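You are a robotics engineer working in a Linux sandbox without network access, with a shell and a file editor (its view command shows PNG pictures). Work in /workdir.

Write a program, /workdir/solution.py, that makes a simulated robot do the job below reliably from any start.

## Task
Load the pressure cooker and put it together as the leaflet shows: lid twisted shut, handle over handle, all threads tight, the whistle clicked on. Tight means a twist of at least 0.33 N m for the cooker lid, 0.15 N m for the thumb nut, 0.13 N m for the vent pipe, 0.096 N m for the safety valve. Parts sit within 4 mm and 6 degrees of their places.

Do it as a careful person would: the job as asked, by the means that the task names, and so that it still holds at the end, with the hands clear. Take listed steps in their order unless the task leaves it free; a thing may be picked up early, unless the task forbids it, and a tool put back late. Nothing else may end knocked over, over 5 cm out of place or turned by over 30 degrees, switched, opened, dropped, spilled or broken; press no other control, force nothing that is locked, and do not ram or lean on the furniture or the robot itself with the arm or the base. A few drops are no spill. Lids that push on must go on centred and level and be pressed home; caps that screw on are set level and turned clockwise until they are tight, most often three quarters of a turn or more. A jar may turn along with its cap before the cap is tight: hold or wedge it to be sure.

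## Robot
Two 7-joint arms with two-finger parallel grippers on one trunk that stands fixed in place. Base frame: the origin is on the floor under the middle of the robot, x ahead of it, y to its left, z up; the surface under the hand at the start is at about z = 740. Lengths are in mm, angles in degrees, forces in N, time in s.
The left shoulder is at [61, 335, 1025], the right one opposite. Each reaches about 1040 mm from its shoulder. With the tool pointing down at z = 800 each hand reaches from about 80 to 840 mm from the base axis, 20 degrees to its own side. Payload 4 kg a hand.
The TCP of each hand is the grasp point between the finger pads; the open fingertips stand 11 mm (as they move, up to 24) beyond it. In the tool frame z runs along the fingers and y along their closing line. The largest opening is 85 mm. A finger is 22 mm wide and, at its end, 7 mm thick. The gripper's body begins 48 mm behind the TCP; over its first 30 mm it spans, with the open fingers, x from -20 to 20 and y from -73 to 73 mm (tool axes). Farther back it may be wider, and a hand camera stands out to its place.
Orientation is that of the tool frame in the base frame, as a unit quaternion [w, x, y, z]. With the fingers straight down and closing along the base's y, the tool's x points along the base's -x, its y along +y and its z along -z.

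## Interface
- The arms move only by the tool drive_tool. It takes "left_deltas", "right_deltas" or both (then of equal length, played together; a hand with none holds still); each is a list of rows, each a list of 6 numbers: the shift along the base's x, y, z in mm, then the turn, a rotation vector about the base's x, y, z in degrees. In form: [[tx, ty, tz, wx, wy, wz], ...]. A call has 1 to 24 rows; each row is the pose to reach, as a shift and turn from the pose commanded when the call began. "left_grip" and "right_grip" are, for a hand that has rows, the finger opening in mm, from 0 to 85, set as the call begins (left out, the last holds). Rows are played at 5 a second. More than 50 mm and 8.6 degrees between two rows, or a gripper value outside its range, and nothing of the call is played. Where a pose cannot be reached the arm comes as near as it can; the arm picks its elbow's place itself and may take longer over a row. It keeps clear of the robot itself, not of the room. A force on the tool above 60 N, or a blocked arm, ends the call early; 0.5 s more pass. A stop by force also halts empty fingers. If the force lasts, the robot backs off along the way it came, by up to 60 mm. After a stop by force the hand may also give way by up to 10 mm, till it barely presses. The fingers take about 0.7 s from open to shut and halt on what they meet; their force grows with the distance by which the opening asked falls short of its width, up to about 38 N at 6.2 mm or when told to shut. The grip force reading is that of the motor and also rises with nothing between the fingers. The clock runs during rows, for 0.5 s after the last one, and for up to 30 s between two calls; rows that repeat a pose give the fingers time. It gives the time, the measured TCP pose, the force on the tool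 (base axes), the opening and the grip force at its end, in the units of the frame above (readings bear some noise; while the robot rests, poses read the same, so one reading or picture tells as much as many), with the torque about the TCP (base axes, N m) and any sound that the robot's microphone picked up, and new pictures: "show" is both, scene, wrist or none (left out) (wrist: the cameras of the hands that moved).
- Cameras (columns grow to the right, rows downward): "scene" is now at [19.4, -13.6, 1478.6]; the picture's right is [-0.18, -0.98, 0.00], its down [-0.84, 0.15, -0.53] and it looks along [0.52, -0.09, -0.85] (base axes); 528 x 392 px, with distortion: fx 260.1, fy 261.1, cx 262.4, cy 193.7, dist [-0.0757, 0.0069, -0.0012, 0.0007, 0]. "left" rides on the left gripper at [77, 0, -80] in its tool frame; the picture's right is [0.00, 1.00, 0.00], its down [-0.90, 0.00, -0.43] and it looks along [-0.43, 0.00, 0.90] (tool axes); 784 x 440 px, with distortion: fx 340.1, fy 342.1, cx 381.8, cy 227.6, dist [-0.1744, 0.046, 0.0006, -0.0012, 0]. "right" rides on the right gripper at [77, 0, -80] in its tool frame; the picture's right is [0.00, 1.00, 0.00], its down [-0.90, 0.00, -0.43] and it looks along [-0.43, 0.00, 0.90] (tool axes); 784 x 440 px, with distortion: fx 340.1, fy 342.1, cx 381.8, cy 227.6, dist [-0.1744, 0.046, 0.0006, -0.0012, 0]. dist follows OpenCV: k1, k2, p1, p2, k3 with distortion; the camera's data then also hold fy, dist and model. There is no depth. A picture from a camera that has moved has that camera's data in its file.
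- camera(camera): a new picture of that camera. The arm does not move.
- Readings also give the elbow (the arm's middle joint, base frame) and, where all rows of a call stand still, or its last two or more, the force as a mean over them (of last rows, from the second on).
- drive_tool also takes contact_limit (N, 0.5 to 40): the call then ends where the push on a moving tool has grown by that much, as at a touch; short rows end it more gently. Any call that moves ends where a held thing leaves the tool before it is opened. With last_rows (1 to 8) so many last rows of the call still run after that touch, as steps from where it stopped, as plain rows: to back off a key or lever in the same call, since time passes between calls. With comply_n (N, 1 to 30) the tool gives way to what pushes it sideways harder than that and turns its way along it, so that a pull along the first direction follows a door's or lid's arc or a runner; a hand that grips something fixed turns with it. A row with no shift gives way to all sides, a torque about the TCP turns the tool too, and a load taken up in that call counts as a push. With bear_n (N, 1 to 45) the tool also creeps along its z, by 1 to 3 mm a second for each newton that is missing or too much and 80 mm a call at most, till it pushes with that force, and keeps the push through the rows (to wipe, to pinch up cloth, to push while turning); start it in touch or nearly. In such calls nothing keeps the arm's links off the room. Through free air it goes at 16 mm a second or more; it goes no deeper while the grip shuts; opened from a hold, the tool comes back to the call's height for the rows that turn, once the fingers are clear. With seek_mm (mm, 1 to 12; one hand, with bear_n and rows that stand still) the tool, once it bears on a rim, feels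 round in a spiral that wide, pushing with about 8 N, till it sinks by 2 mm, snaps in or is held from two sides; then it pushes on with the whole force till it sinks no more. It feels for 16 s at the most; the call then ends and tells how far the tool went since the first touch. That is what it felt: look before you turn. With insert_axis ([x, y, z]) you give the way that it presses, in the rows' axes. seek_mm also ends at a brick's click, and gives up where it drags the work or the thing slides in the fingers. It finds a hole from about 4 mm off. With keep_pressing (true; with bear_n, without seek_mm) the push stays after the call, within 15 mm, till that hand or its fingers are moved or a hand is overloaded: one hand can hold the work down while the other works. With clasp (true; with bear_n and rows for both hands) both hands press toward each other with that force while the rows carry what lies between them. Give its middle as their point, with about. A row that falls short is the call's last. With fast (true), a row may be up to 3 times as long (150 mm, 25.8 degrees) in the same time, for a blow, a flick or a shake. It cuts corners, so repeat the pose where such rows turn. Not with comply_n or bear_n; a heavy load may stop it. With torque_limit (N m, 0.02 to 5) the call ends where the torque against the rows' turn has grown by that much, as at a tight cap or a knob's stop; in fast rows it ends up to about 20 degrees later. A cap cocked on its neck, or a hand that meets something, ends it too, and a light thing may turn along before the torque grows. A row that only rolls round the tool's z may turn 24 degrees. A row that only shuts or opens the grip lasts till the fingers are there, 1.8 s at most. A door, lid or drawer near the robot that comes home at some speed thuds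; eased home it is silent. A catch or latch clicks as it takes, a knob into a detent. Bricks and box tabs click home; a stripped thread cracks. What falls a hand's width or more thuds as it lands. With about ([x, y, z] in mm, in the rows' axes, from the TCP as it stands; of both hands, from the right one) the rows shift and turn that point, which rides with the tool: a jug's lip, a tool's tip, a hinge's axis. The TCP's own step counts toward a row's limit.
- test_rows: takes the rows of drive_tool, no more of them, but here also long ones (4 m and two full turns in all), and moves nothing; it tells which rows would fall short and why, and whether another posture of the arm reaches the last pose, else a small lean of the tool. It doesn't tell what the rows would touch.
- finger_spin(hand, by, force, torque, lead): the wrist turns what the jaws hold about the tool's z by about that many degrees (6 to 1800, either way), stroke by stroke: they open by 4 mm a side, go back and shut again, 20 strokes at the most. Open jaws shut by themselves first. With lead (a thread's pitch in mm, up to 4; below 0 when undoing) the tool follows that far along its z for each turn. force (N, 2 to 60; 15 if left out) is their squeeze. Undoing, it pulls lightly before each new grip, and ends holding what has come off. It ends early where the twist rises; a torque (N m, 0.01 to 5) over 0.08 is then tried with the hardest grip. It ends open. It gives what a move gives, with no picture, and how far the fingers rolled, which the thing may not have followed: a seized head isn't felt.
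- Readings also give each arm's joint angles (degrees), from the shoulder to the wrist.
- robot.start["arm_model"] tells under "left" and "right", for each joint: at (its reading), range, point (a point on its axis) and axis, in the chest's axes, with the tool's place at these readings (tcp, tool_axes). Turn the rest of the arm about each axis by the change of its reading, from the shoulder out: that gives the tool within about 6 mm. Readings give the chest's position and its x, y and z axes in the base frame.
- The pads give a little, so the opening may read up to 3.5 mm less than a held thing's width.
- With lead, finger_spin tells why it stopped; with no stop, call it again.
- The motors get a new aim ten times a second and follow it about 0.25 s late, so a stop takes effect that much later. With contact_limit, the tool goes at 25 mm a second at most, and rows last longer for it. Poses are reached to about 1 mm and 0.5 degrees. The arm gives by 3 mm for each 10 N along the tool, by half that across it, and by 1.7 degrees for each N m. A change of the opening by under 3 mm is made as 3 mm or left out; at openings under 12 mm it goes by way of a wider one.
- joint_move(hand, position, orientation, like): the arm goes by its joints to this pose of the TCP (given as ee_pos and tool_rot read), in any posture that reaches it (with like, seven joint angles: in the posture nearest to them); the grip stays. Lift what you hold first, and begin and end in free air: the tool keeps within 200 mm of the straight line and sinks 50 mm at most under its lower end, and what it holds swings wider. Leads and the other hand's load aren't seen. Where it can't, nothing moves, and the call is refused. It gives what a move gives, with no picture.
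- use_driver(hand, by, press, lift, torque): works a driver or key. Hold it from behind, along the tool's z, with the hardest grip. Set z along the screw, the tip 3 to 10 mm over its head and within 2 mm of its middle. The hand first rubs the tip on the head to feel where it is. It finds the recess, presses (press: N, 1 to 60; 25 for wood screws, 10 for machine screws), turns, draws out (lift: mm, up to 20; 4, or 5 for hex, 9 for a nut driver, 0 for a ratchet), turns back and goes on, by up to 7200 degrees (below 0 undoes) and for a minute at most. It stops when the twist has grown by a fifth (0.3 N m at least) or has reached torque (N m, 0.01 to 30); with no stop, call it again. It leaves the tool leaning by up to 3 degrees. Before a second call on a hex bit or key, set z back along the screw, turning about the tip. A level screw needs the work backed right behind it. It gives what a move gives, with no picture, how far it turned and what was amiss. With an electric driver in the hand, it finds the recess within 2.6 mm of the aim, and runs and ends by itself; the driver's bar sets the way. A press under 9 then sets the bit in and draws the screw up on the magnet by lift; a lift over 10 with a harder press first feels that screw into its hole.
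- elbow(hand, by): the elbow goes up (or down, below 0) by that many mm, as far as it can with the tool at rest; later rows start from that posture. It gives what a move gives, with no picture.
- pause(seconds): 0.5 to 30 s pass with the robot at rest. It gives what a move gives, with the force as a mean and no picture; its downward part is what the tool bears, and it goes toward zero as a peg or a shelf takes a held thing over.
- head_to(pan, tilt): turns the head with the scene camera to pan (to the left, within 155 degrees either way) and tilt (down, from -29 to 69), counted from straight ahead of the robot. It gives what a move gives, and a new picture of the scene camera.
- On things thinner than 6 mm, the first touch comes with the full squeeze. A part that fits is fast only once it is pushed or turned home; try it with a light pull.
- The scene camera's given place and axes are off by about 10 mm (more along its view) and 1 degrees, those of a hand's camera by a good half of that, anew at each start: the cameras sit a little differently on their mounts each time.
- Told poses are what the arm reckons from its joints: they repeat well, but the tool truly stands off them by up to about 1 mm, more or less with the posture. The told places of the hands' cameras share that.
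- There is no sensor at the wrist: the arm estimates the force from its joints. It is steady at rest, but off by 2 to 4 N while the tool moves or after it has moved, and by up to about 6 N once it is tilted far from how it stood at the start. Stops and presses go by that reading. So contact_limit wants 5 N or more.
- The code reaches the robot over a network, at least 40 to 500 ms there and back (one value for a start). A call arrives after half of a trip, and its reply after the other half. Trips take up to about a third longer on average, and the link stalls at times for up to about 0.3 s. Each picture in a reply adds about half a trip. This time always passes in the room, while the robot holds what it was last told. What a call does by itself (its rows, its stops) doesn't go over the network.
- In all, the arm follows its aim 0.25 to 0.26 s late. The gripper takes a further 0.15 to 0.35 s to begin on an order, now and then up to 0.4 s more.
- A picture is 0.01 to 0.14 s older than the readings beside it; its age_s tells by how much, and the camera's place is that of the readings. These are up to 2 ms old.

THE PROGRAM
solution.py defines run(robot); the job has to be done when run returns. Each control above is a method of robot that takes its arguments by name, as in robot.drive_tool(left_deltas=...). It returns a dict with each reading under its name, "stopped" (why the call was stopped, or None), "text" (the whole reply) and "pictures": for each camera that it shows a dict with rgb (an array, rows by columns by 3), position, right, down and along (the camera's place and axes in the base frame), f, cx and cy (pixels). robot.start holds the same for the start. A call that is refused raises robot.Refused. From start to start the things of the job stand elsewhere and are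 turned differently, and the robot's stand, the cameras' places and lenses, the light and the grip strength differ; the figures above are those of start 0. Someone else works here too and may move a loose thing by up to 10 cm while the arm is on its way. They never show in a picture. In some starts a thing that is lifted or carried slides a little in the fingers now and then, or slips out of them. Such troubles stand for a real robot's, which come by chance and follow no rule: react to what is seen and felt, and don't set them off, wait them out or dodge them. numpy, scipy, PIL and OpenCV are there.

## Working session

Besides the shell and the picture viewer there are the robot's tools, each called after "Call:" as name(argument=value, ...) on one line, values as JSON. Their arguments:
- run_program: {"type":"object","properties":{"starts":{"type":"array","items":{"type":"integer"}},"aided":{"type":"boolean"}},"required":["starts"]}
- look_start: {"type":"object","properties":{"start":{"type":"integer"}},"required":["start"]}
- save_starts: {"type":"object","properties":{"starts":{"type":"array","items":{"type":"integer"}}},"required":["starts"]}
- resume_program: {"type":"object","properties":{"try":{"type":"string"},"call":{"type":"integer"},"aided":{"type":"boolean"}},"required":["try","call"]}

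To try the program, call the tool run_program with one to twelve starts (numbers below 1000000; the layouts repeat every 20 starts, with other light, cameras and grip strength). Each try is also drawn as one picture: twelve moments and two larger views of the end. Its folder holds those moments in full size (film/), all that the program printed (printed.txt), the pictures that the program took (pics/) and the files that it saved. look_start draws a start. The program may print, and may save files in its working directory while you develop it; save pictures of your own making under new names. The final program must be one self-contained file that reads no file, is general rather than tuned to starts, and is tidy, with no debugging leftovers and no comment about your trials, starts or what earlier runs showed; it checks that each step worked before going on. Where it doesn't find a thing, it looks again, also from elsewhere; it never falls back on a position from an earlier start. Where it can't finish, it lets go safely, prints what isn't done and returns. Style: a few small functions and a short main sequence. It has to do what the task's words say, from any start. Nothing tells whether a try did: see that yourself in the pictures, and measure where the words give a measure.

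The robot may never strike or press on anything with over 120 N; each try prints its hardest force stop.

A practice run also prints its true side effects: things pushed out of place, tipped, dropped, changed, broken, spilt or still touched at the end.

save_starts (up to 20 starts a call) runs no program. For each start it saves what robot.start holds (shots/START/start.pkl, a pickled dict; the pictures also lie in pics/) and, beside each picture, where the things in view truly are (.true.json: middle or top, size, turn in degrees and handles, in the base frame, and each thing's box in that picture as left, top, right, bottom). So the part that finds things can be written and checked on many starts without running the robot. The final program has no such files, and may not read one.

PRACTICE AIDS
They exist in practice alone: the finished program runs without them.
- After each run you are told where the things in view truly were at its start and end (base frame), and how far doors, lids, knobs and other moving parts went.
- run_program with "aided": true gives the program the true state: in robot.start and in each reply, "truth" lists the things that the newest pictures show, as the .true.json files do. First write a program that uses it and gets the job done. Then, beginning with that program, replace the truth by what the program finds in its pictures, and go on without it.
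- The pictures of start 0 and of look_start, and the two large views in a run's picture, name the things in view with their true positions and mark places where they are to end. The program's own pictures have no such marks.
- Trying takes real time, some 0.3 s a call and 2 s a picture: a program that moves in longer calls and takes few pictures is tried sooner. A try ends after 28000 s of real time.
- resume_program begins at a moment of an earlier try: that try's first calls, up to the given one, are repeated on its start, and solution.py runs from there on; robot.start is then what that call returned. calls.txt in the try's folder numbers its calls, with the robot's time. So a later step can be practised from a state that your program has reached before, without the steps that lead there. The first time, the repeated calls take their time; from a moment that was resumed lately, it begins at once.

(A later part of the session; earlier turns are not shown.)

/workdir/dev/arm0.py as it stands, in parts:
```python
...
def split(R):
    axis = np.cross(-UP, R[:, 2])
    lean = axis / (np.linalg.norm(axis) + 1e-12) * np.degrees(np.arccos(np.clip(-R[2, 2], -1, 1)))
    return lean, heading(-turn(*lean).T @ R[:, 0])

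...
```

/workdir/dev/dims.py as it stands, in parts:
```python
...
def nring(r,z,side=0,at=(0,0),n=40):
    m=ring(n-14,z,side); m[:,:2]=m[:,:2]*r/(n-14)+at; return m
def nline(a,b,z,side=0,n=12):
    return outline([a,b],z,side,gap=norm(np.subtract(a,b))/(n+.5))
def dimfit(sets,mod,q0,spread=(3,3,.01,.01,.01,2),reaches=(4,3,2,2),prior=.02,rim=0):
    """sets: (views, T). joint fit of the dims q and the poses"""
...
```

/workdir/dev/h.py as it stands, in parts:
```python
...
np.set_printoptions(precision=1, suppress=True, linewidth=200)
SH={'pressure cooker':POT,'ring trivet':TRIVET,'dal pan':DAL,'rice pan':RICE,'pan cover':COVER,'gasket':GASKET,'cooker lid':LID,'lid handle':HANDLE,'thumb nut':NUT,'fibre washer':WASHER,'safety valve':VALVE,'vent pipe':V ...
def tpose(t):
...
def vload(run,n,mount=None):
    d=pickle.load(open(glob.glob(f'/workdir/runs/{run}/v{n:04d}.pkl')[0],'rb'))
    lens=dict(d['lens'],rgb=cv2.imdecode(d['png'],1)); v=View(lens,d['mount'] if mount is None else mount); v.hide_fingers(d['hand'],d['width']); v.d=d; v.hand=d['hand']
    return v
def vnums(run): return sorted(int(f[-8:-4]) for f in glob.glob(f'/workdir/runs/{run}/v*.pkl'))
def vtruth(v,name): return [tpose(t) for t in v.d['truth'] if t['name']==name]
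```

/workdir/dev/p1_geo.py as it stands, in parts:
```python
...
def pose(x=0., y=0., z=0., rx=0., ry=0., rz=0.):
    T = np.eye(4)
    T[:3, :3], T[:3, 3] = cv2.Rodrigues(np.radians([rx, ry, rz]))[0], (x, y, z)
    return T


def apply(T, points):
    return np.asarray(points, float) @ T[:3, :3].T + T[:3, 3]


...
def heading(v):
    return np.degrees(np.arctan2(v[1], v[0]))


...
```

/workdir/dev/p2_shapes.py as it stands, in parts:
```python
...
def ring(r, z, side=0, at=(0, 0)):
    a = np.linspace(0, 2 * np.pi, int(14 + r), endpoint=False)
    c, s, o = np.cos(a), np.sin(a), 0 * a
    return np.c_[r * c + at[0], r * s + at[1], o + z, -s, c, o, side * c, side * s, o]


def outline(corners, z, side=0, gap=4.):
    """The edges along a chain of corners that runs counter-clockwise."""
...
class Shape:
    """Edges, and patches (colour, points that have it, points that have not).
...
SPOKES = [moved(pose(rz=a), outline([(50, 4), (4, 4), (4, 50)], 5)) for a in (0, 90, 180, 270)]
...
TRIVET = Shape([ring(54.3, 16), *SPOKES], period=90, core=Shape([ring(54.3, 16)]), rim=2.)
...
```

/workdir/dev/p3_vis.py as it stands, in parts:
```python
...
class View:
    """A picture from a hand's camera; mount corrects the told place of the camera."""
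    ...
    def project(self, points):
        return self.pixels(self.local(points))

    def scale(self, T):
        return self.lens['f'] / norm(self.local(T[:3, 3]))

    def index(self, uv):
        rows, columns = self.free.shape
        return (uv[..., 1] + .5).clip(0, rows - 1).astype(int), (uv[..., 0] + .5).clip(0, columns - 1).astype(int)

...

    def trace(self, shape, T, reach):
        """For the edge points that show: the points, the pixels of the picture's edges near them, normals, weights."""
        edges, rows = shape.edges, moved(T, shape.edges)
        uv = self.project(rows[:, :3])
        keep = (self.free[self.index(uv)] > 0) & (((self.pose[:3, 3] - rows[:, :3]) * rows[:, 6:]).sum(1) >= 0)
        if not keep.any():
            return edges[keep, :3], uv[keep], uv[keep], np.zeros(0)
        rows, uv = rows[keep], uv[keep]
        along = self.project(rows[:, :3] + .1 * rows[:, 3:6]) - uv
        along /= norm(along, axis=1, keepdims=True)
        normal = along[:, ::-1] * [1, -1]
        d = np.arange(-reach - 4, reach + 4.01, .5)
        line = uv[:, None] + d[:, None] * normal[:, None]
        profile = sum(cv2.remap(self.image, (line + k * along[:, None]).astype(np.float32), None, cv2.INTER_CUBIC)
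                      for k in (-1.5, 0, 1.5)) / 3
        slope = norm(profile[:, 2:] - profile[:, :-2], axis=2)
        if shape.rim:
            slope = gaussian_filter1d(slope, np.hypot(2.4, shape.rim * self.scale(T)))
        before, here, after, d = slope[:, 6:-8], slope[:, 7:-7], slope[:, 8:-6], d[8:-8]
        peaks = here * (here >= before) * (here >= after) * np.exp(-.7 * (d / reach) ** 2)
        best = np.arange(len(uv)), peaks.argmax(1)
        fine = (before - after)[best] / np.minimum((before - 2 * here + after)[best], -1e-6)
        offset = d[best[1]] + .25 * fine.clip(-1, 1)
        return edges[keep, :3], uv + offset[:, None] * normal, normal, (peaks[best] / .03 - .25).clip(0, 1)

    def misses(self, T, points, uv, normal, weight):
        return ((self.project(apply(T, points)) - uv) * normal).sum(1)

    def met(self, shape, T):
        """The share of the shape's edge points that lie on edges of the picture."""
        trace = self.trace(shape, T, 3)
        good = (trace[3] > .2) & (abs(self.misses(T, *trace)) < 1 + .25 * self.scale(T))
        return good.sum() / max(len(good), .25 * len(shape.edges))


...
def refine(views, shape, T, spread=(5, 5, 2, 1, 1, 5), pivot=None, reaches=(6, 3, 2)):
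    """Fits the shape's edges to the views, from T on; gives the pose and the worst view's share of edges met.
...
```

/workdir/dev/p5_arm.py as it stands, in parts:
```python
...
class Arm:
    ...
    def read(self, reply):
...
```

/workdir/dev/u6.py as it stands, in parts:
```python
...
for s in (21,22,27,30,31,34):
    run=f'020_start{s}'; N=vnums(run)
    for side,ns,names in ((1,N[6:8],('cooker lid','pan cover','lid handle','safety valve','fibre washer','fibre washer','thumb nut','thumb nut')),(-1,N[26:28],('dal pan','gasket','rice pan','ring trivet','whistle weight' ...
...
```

View /workdir/pics/a.png

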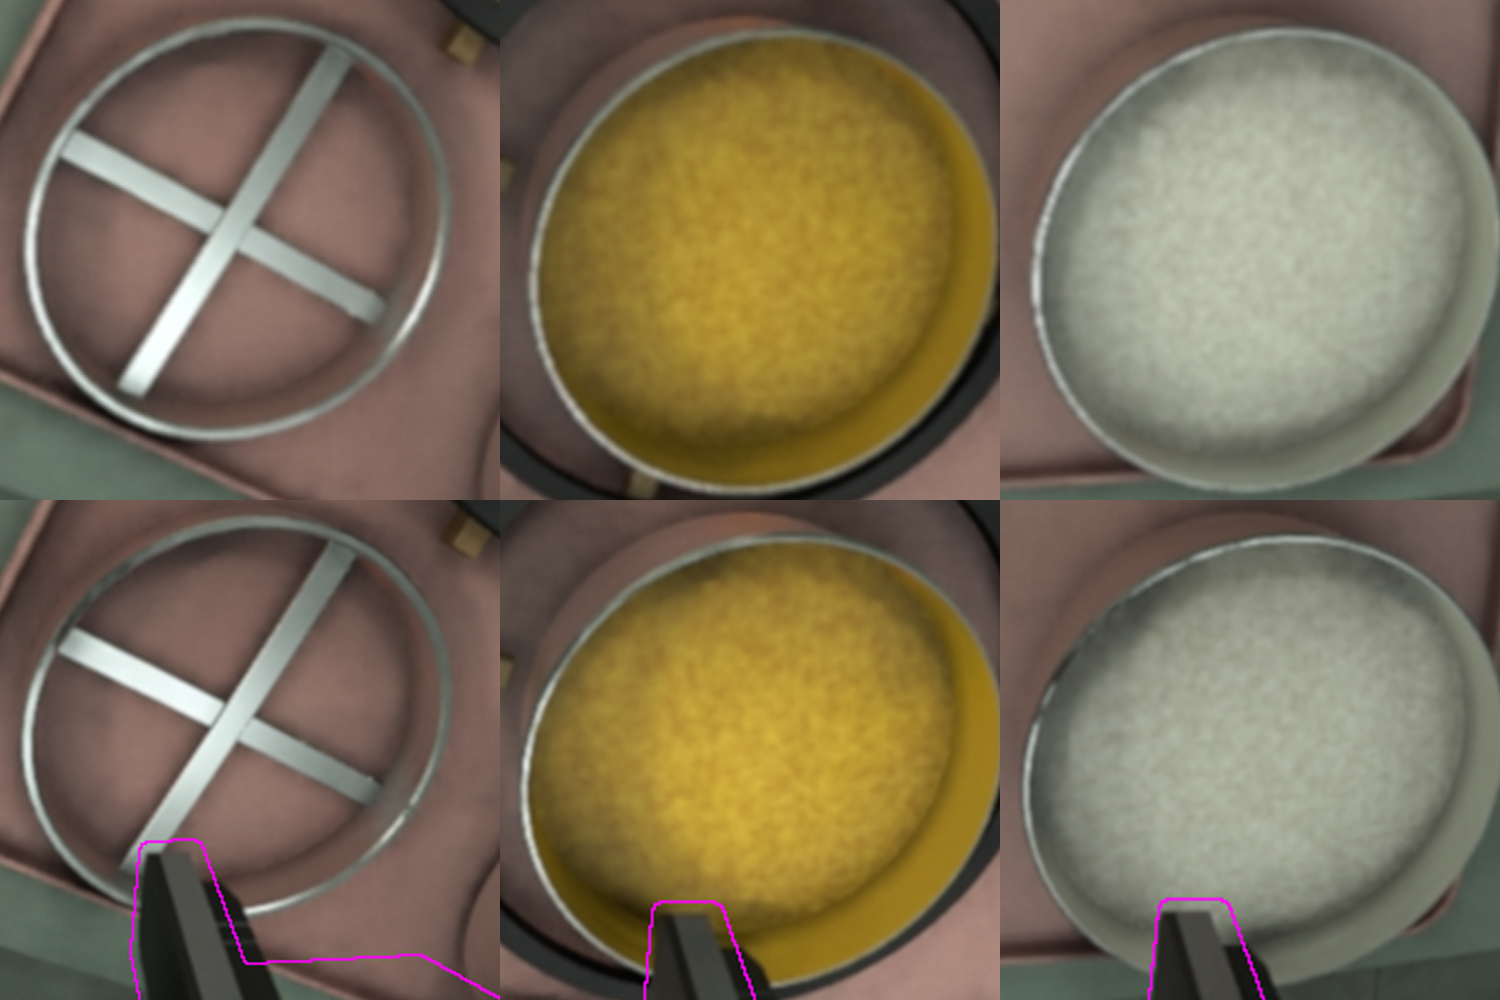

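```bash
cd /workdir/dev; cat > u8.py <<'E'
from dims import *
import h
S={}
for s in (21,22,27,30,31,34):
    run=f'020_start{s}'; N=vnums(run); V=[vload(run,n) for n in N[20:36]]
    for name in ('ring trivet','dal pan','rice pan'):
        T=vtruth(V[6],name)[0]
        L=[v for v in V if v.scale(T)>1.1 and v.free[v.index(v.project(apply(T,ring(55,30)[:,:3])))].mean()>.7 and v.met(SH[name],T)>.1]
        S.setdefault(name,[]).append((L,T))
pickle.dump(0,open('/tmp/x','wb'))
for name,z in (('ring trivet',16),('dal pan',42.5),('rice pan',42.5)):
    print(name,[len(L) for L,T in S[name]])
    print(dimfit(S[name],lambda q:np.r_[nring(q[0],q[2]),nring(q[1],q[2])],[56,53.2,z],reaches=(2,2,2,1.5)))
def spokes(q):
    return np.r_[nline((-45,q[0]),(45,q[0]),q[1]),nline((-45,-q[0]),(45,-q[0]),q[1]),nline((q[0],-45),(q[0],45),q[2]),nline((-q[0],-45),(-q[0],45),q[2])]
print(dimfit(S['ring trivet'],lambda q:np.r_[spokes(q),nring(q[3],q[5]),nring(q[4],q[5])],[4,5,5,56,53,16],reaches=(3,2,2,1.5)))
E
time python3 u8.py
```

```text
ring trivet [4, 4, 2, 4, 2, 4]
([55.03, 52.62, 17.43], 'med 0.37')
dal pan [2, 3, 3, 3, 5, 3]
([55.59, 53.8, 43.45], 'med 0.36')
rice pan [3, 3, 2, 3, 2, 3]
([55.49, 54.24, 43.15], 'med 0.37')
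([3.92, 5.45, 3.26, 54.81, 52.47, 17.42], 'med 0.28')
real	0m7.737s
user	0m9.472s
sys	0m0.684s
```

```bash
cd /workdir/dev; cat > u8.py <<'E'
from h import *
S={}
for s in (21,22,27,30,31,34):
    run=f'020_start{s}'; N=vnums(run); V=[vload(run,n) for n in N[20:36]]
    for name in ('ring trivet','dal pan','rice pan'):
        T=vtruth(V[6],name)[0]
        for v in V:
            if v.scale(T)>1.1 and v.free[v.index(v.project(apply(T,ring(55,30)[:,:3])))].mean()>.7 and v.met(SH[name],T)>.1: S.setdefault(name,[]).append((v,T))
import inspect,textwrap
src=textwrap.dedent(open('p3_vis.py').read().split('    def trace')[1].split('    def misses')[0].join(['    def trace','']))
src=src.replace("slope = gaussian_filter1d(slope, np.hypot(2.4, shape.rim * self.scale(T)))","""sigma = np.hypot(1.5, abs(shape.rim) * self.scale(T))
            slope = gaussian_filter1d(slope, np.hypot(2.4, shape.rim * self.scale(T))) if shape.rim>0 else -sigma*gaussian_filter1d(profile[:, 1:-1].min(2), sigma, order=2)*3""".replace('\n            ','\n        '))
exec(src); View.trace=trace
SP=[outline([(-45,s*3.9),(45,s*3.9)],5.4) for s in (1,-1)]+[outline([(s*3.9,-45),(s*3.9,45)],3.3) for s in (1,-1)]
M={'ring trivet':[('old',TRIVET),('ring',Shape([ring(53.7,17.3)],rim=2)),('ridge',Shape([ring(53.7,17.3)],rim=-2)),('dbl',Shape([ring(54.9,17.3),ring(52.5,17.3)])),('dbl+sp',Shape([ring(54.9,17.3),ring(52.5,17.3),*SPOKES]))]}
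for n in ('dal pan','rice pan'): M[n]=[('old',SH[n]),('ridge',Shape([ring(54.7,43.3)],rim=-1.5)),('dbl',Shape([ring(55.6,43.3),ring(53.8,43.3)])),('sil',Shape([ring(55.6,43.3,-1),ring(53.8,43.3,1)]))]
rng=np.random.default_rng(0)
for name in M:
    for lab,sh in M[name]:
        E=[];Z=[]
        for v,T in S[name]:
            T0=T@pose(*rng.normal(0,1,2))
            Q,met=refine([v],sh,T0,(5,5,.01,.01,.01,5)); u=pose(rz=heading((T-v.pose)[:3,3]))[:2,:2]
            Q2,_=refine([v],sh,T0,(5,5,3,.01,.01,5))
            E.append([*(Q-T)[:2,3]@u,(Q2-T)[2,3],met])
        E=np.array(E); print(name,lab,len(E),'mean',E.mean(0).round(2).tolist(),'sd',E.std(0).round(2).tolist())
E
time python3 u8.py
```

```text
ring trivet old 20 mean [-0.02, -0.26, -2.47, 0.79] sd [0.59, 0.71, 1.19, 0.04]
ring trivet ring 20 mean [-0.07, -0.11, -1.26, 0.69] sd [0.74, 0.53, 1.23, 0.12]
ring trivet ridge 20 mean [0.17, -0.29, -0.36, 0.94] sd [0.66, 0.44, 0.55, 0.1]
ring trivet dbl 20 mean [0.09, -0.2, -0.36, 0.92] sd [0.72, 0.58, 0.99, 0.09]
ring trivet dbl+sp 20 mean [0.13, -0.25, -0.53, 0.96] sd [0.59, 0.52, 0.65, 0.04]
dal pan old 19 mean [1.02, -0.27, 0.63, 0.89] sd [0.91, 0.66, 0.6, 0.07]
dal pan ridge 19 mean [0.1, -0.05, 0.29, 0.93] sd [0.98, 0.67, 0.42, 0.1]
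dal pan dbl 19 mean [0.52, -0.26, 0.76, 0.74] sd [0.92, 0.73, 0.5, 0.09]
dal pan sil 19 mean [-0.03, -0.4, 0.97, 0.89] sd [1.08, 0.71, 0.97, 0.11]
rice pan old 16 mean [1.09, 0.2, 1.23, 0.89] sd [1.09, 0.61, 0.75, 0.09]
rice pan ridge 16 mean [-0.19, -0.13, -0.59, 0.88] sd [0.86, 0.62, 0.66, 0.14]
rice pan dbl 16 mean [0.2, -0.22, 0.51, 0.65] sd [0.85, 0.67, 0.96, 0.05]
rice pan sil 16 mean [-0.02, -0.06, 0.83, 0.87] sd [0.85, 0.6, 1.37, 0.1]
real	0m7.784s
user	0m7.421s
sys	0m0.568s
```

```bash
cd /workdir/dev; cat m5.py | head -40; echo ------; cat m4.py | sed -n 1,40p; echo -----; grep -n "twist\|turn" ../runs/013_start0/printed.txt | head; tail -25 ../runs/013_start0/printed.txt | cut -c1-200; grep -A22 "finger_spin" ../runs/019_start0/log.txt | sed -n 1,26p | cut -c1-200
```

```text
def lidpose(robot, cam='scene', save=None):
    c, yaw = truth(robot, 'cooker lid', cam, save)
    return at_height(c - 18 * toward(yaw + 90), 856.7), yaw + 90
def settle(a, p, R):
    a.move(p, R)
    for i in range(3):
        e = p - a.p
        if np.linalg.norm(e[:2]) < .25: break
        a.shift(e)
def spin(a, **kw):
    a.read(a.robot.finger_spin(hand=a.name, **kw)); a.aim = a.p, a.R; st(a, 'spun')
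def small(robot, a, name, z0, tip, seat, top, torque=None, hexa=False, k=0, gw=0):
    a.move([400, 300 * a.side, 980], down(90 * a.side))
    ts = [t for t in robot.camera(camera=a.name)['truth'] if t['name'] == name and t['centre'][2] < 800]
    c, yaw = np.array(ts[0]['centre']), ts[0]['yaw']
    T = down(90 * a.side + (wrap(yaw + 90 - 90 * a.side, 60) if hexa else 0))
    if 'washer' in name: T = down(yaw + 180)
    h = tip + 23.3
    g = at_height(c, z0 + h)
    a.move(g + 40 * UP, T, grip=38); a.move(g, step=15); a.grip(gw); st(a, name)
    a.move(at_height(g, 980), step=30)
    T = down(90 * a.side)
    a.move(at_height(seat, 980), T)
    settle(a, at_height(seat, top + 3 + h), T); shot(a, name[:5] + '%d_over' % k)
    a.move(seat + (h - 3) * UP, step=1.5, contact_limit=6); print('  above seat', a.p[2] - h - seat[2]); shot(a, name[:5] + '%d_touch' % k)
    if 'whistle' in name:
        for i in range(9):
            a.shift(-2 * UP, hold=2); st(a); truth(robot, name, a.name)
            if a.force[2] > 45: break
    if torque:
        for i in range(5):
            spin(a, by=1800, force=20, torque=torque, lead=1.25); print('  above seat', a.p[2] - h - seat[2])
            if 'stopped' in a.reply['text']: print(a.reply['stopped'], [k for k in a.reply if not k.startswith(('left', 'right'))]); break
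    a.grip(38); a.shift(50 * UP)
    for t in robot.camera(camera=a.name)['truth']:
        if t['name'] == name and t['centre'][2] > 800: print('   TRUE', t['name'], t['centre'], t['yaw'], t['tilt'], t['foot_top_z'])
    shot(a, name[:5] + '%d_on' % k)
def run(robot):
    robot = Spy(robot)
    L, R = Arm(robot, 'left'), Arm(robot, 'right')
------
def lidpose(robot, cam='scene', save=None):
    c, yaw = truth(robot, 'cooker lid', cam, save)
    return at_height(c - 18 * toward(yaw + 90), 856.7), yaw + 90
def settle(a, p, R):
    a.move(p, R)
    for i in range(3):
        e = p - a.p
        if np.linalg.norm(e[:2]) < .25: break
        a.shift(e)
def spin(a, **kw):
    a.read(a.robot.finger_spin(hand=a.name, **kw)); a.aim = a.p, a.R; st(a, 'spun')
def small(robot, a, name, z0, tip, seat, top, torque=None, hexa=False, k=0, gw=0):
    a.move([400, 300 * a.side, 980], down(90 * a.side))
    ts = [t for t in robot.camera(camera=a.name)['truth'] if t['name'] == name and t['centre'][2] < 800]
    c, yaw = np.array(ts[0]['centre']), ts[0]['yaw']
    T = down(90 * a.side + (wrap(yaw + 90 - 90 * a.side, 60) if hexa else 0))
    if 'washer' in name: T = down(yaw + 180)
    h = tip + 23.3
    g = at_height(c, z0 + h)
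    a.move(g + 40 * UP, T, grip=38); a.move(g, step=15); a.grip(gw); st(a, name)
    a.move(at_height(g, 980), step=30)
    T = down(90 * a.side)
    a.move(at_height(seat, 980), T)
    settle(a, at_height(seat, top + 3 + h), T); shot(a, name[:5] + '%d_over' % k)
    a.move(seat + (h - 3) * UP, step=1.5, contact_limit=6); print('  above seat', a.p[2] - h - seat[2]); shot(a, name[:5] + '%d_touch' % k)
    if 'whistle' in name:
        a.move(seat + (h - 10) * UP, step=1.5, contact_limit=35); st(a); print('  above seat', a.p[2] - h - seat[2])
    if torque:
        for i in range(5):
            spin(a, by=1800, force=20, torque=torque, lead=1.25); print('  above seat', a.p[2] - h - seat[2])
            if 'stopped' in a.reply['text']: print(a.reply['stopped'], [k for k in a.reply if not k.startswith(('left', 'right'))]); break
    a.grip(38); a.shift(50 * UP)
    for t in robot.camera(camera=a.name)['truth']:
        if t['name'] == name and t['centre'][2] > 800: print('   TRUE', t['name'], t['centre'], t['yaw'], t['tilt'], t['foot_top_z'])
    shot(a, name[:5] + '%d_on' % k)
def run(robot):
    robot = Spy(robot)
    L, R = Arm(robot, 'left'), Arm(robot, 'right')
    P, b = np.array([409.6, -90.7, 856.7]), -13.3
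    at = lambda x, y, z: P + turn(0, 0, b) @ [x, y, z]
-----
#5 gripped l p [465.2 -30.  901.8] yaw -132.1 F [-0.6  1.   1.3] T [0.13, -0.24, 0.16] w 23.9 j7 -78.7
-17 lid -60.0 pot -88.0 [465.0, -88.0, 805.0] F [-5.8  5.1 27.7] Tz -0.46 Taxis 0.13 23.9 901.4
-34 lid -76.0 pot -88.0 [465.0, -88.0, 805.0] F [-3.   6.1 27.8] Tz -0.16 Taxis 0.37 23.9 901.1
-36.5 lid -78.0 pot -88.0 [465.0, -88.0, 805.0] F [-2.6  6.  27.5] Tz -0.22 Taxis 0.29 23.9 901.0
-39.0 lid -81.0 pot -88.0 [465.0, -88.0, 805.0] F [-1.2  6.2 28.5] Tz -0.09 Taxis 0.42 23.9 900.9
-41.5 lid -84.0 pot -88.0 [465.0, -88.0, 805.0] F [ 0.4  6.1 27.2] Tz -0.20 Taxis 0.28 23.9 900.9
-44.0 lid -86.0 pot -88.0 [465.0, -88.0, 805.0] F [ 3.3  5.6 27.7] Tz -0.07 Taxis 0.36 23.9 900.8
-46.5 lid -87.0 pot -88.0 [465.0, -89.0, 805.0] F [ 1.4 10.2 29.2] Tz 0.59 Taxis 1.40 23.9 900.7
-49.0 lid -91.0 pot -92.0 [465.0, -92.0, 805.0] F [ 2.2 11.3 29.5] Tz 0.45 Taxis 1.36 23.9 900.9
-51.5 lid -93.0 pot -95.0 [465.0, -95.0, 805.0] F [ 4.6 10.4 27.6] Tz 0.73 Taxis 1.58 23.9 900.5
-54.0 lid -96.0 pot -97.0 [464.0, -97.0, 805.0] F [ 5.7 11.1 28.6] Tz 0.51 Taxis 1.43 23.9 900.8
-56.5 lid -98.0 pot -100.0 [463.0, -99.0, 805.0] F [ 6.2 10.5 29.1] Tz 0.57 Taxis 1.47 23.9 900.6
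-59.0 lid -101.0 pot -103.0 [462.0, -103.0, 805.0] F [ 8.1  9.1 28.5] Tz 0.60 Taxis 1.44 23.9 901.0
-61.5 lid -103.0 pot -105.0 [462.0, -104.0, 805.0] F [ 8.2  8.  27.7] Tz 0.68 Taxis 1.45 23.9 900.7
   TRUE pressure cooker [462.0, -104.0, 805.0] -105.0 0 [740.0, 870.0]
   TRUE cooker lid [427.0, -95.0, 883.0] -103.0 0 [857.0, 910.0]
#34 finger_spin {'hand': 'right', 'by': 1800, 'force': 10, 'torque': 0.06, 'lead': 1.25}
clock: 366.0
left_ee_pos: [429.8, 330.3, 1079.6]
left_tool_rot: [-0.001, 0.708, -0.707, 0.001]
left_contact_force: [-0.3, 0.3, -0.5]
left_mean force: [-0.23, 0.27, -0.52]
left_torque: [0.01, -0.05, 0.0]
left_gripper_width: 38.0
left_grasp_force: 0.1
left_joint angles: [-41.5, 13.6, -51.9, 90.3, 10.7, 81.2, 78.7]
left_elbow: [124.9, 398.0, 1435.1]
right_ee_pos: [409.4, -90.1, 925.3]
right_tool_rot: [0.001, -0.001, 1.0, 0.002]
right_contact_force: [-1.5, 1.4, 0.3]
right_mean force: [-1.56, 1.29, 0.29]
right_torque: [-0.26, -0.37, -0.06]
right_gripper_width: 31.1
right_grasp_force: 0.0
right_joint angles: [79.5, 37.9, 72.1, 103.2, -39.1, 68.6, -175.1]
right_elbow: [117.9, -73.1, 1353.0]
chest position: [0.1, -0.0, 1024.8]
chest axes: [[1.0, 0.0, 0.0], [0.0, 1.0, 0.0], [0.0, 0.0, 1.0]]
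head pan, tilt: [-10.3, 58.2]
--
#36 finger_spin {'hand': 'right', 'by': 1800, 'force': 10, 'torque': 0.06, 'lead': 1.25}
clock: 388.9
```

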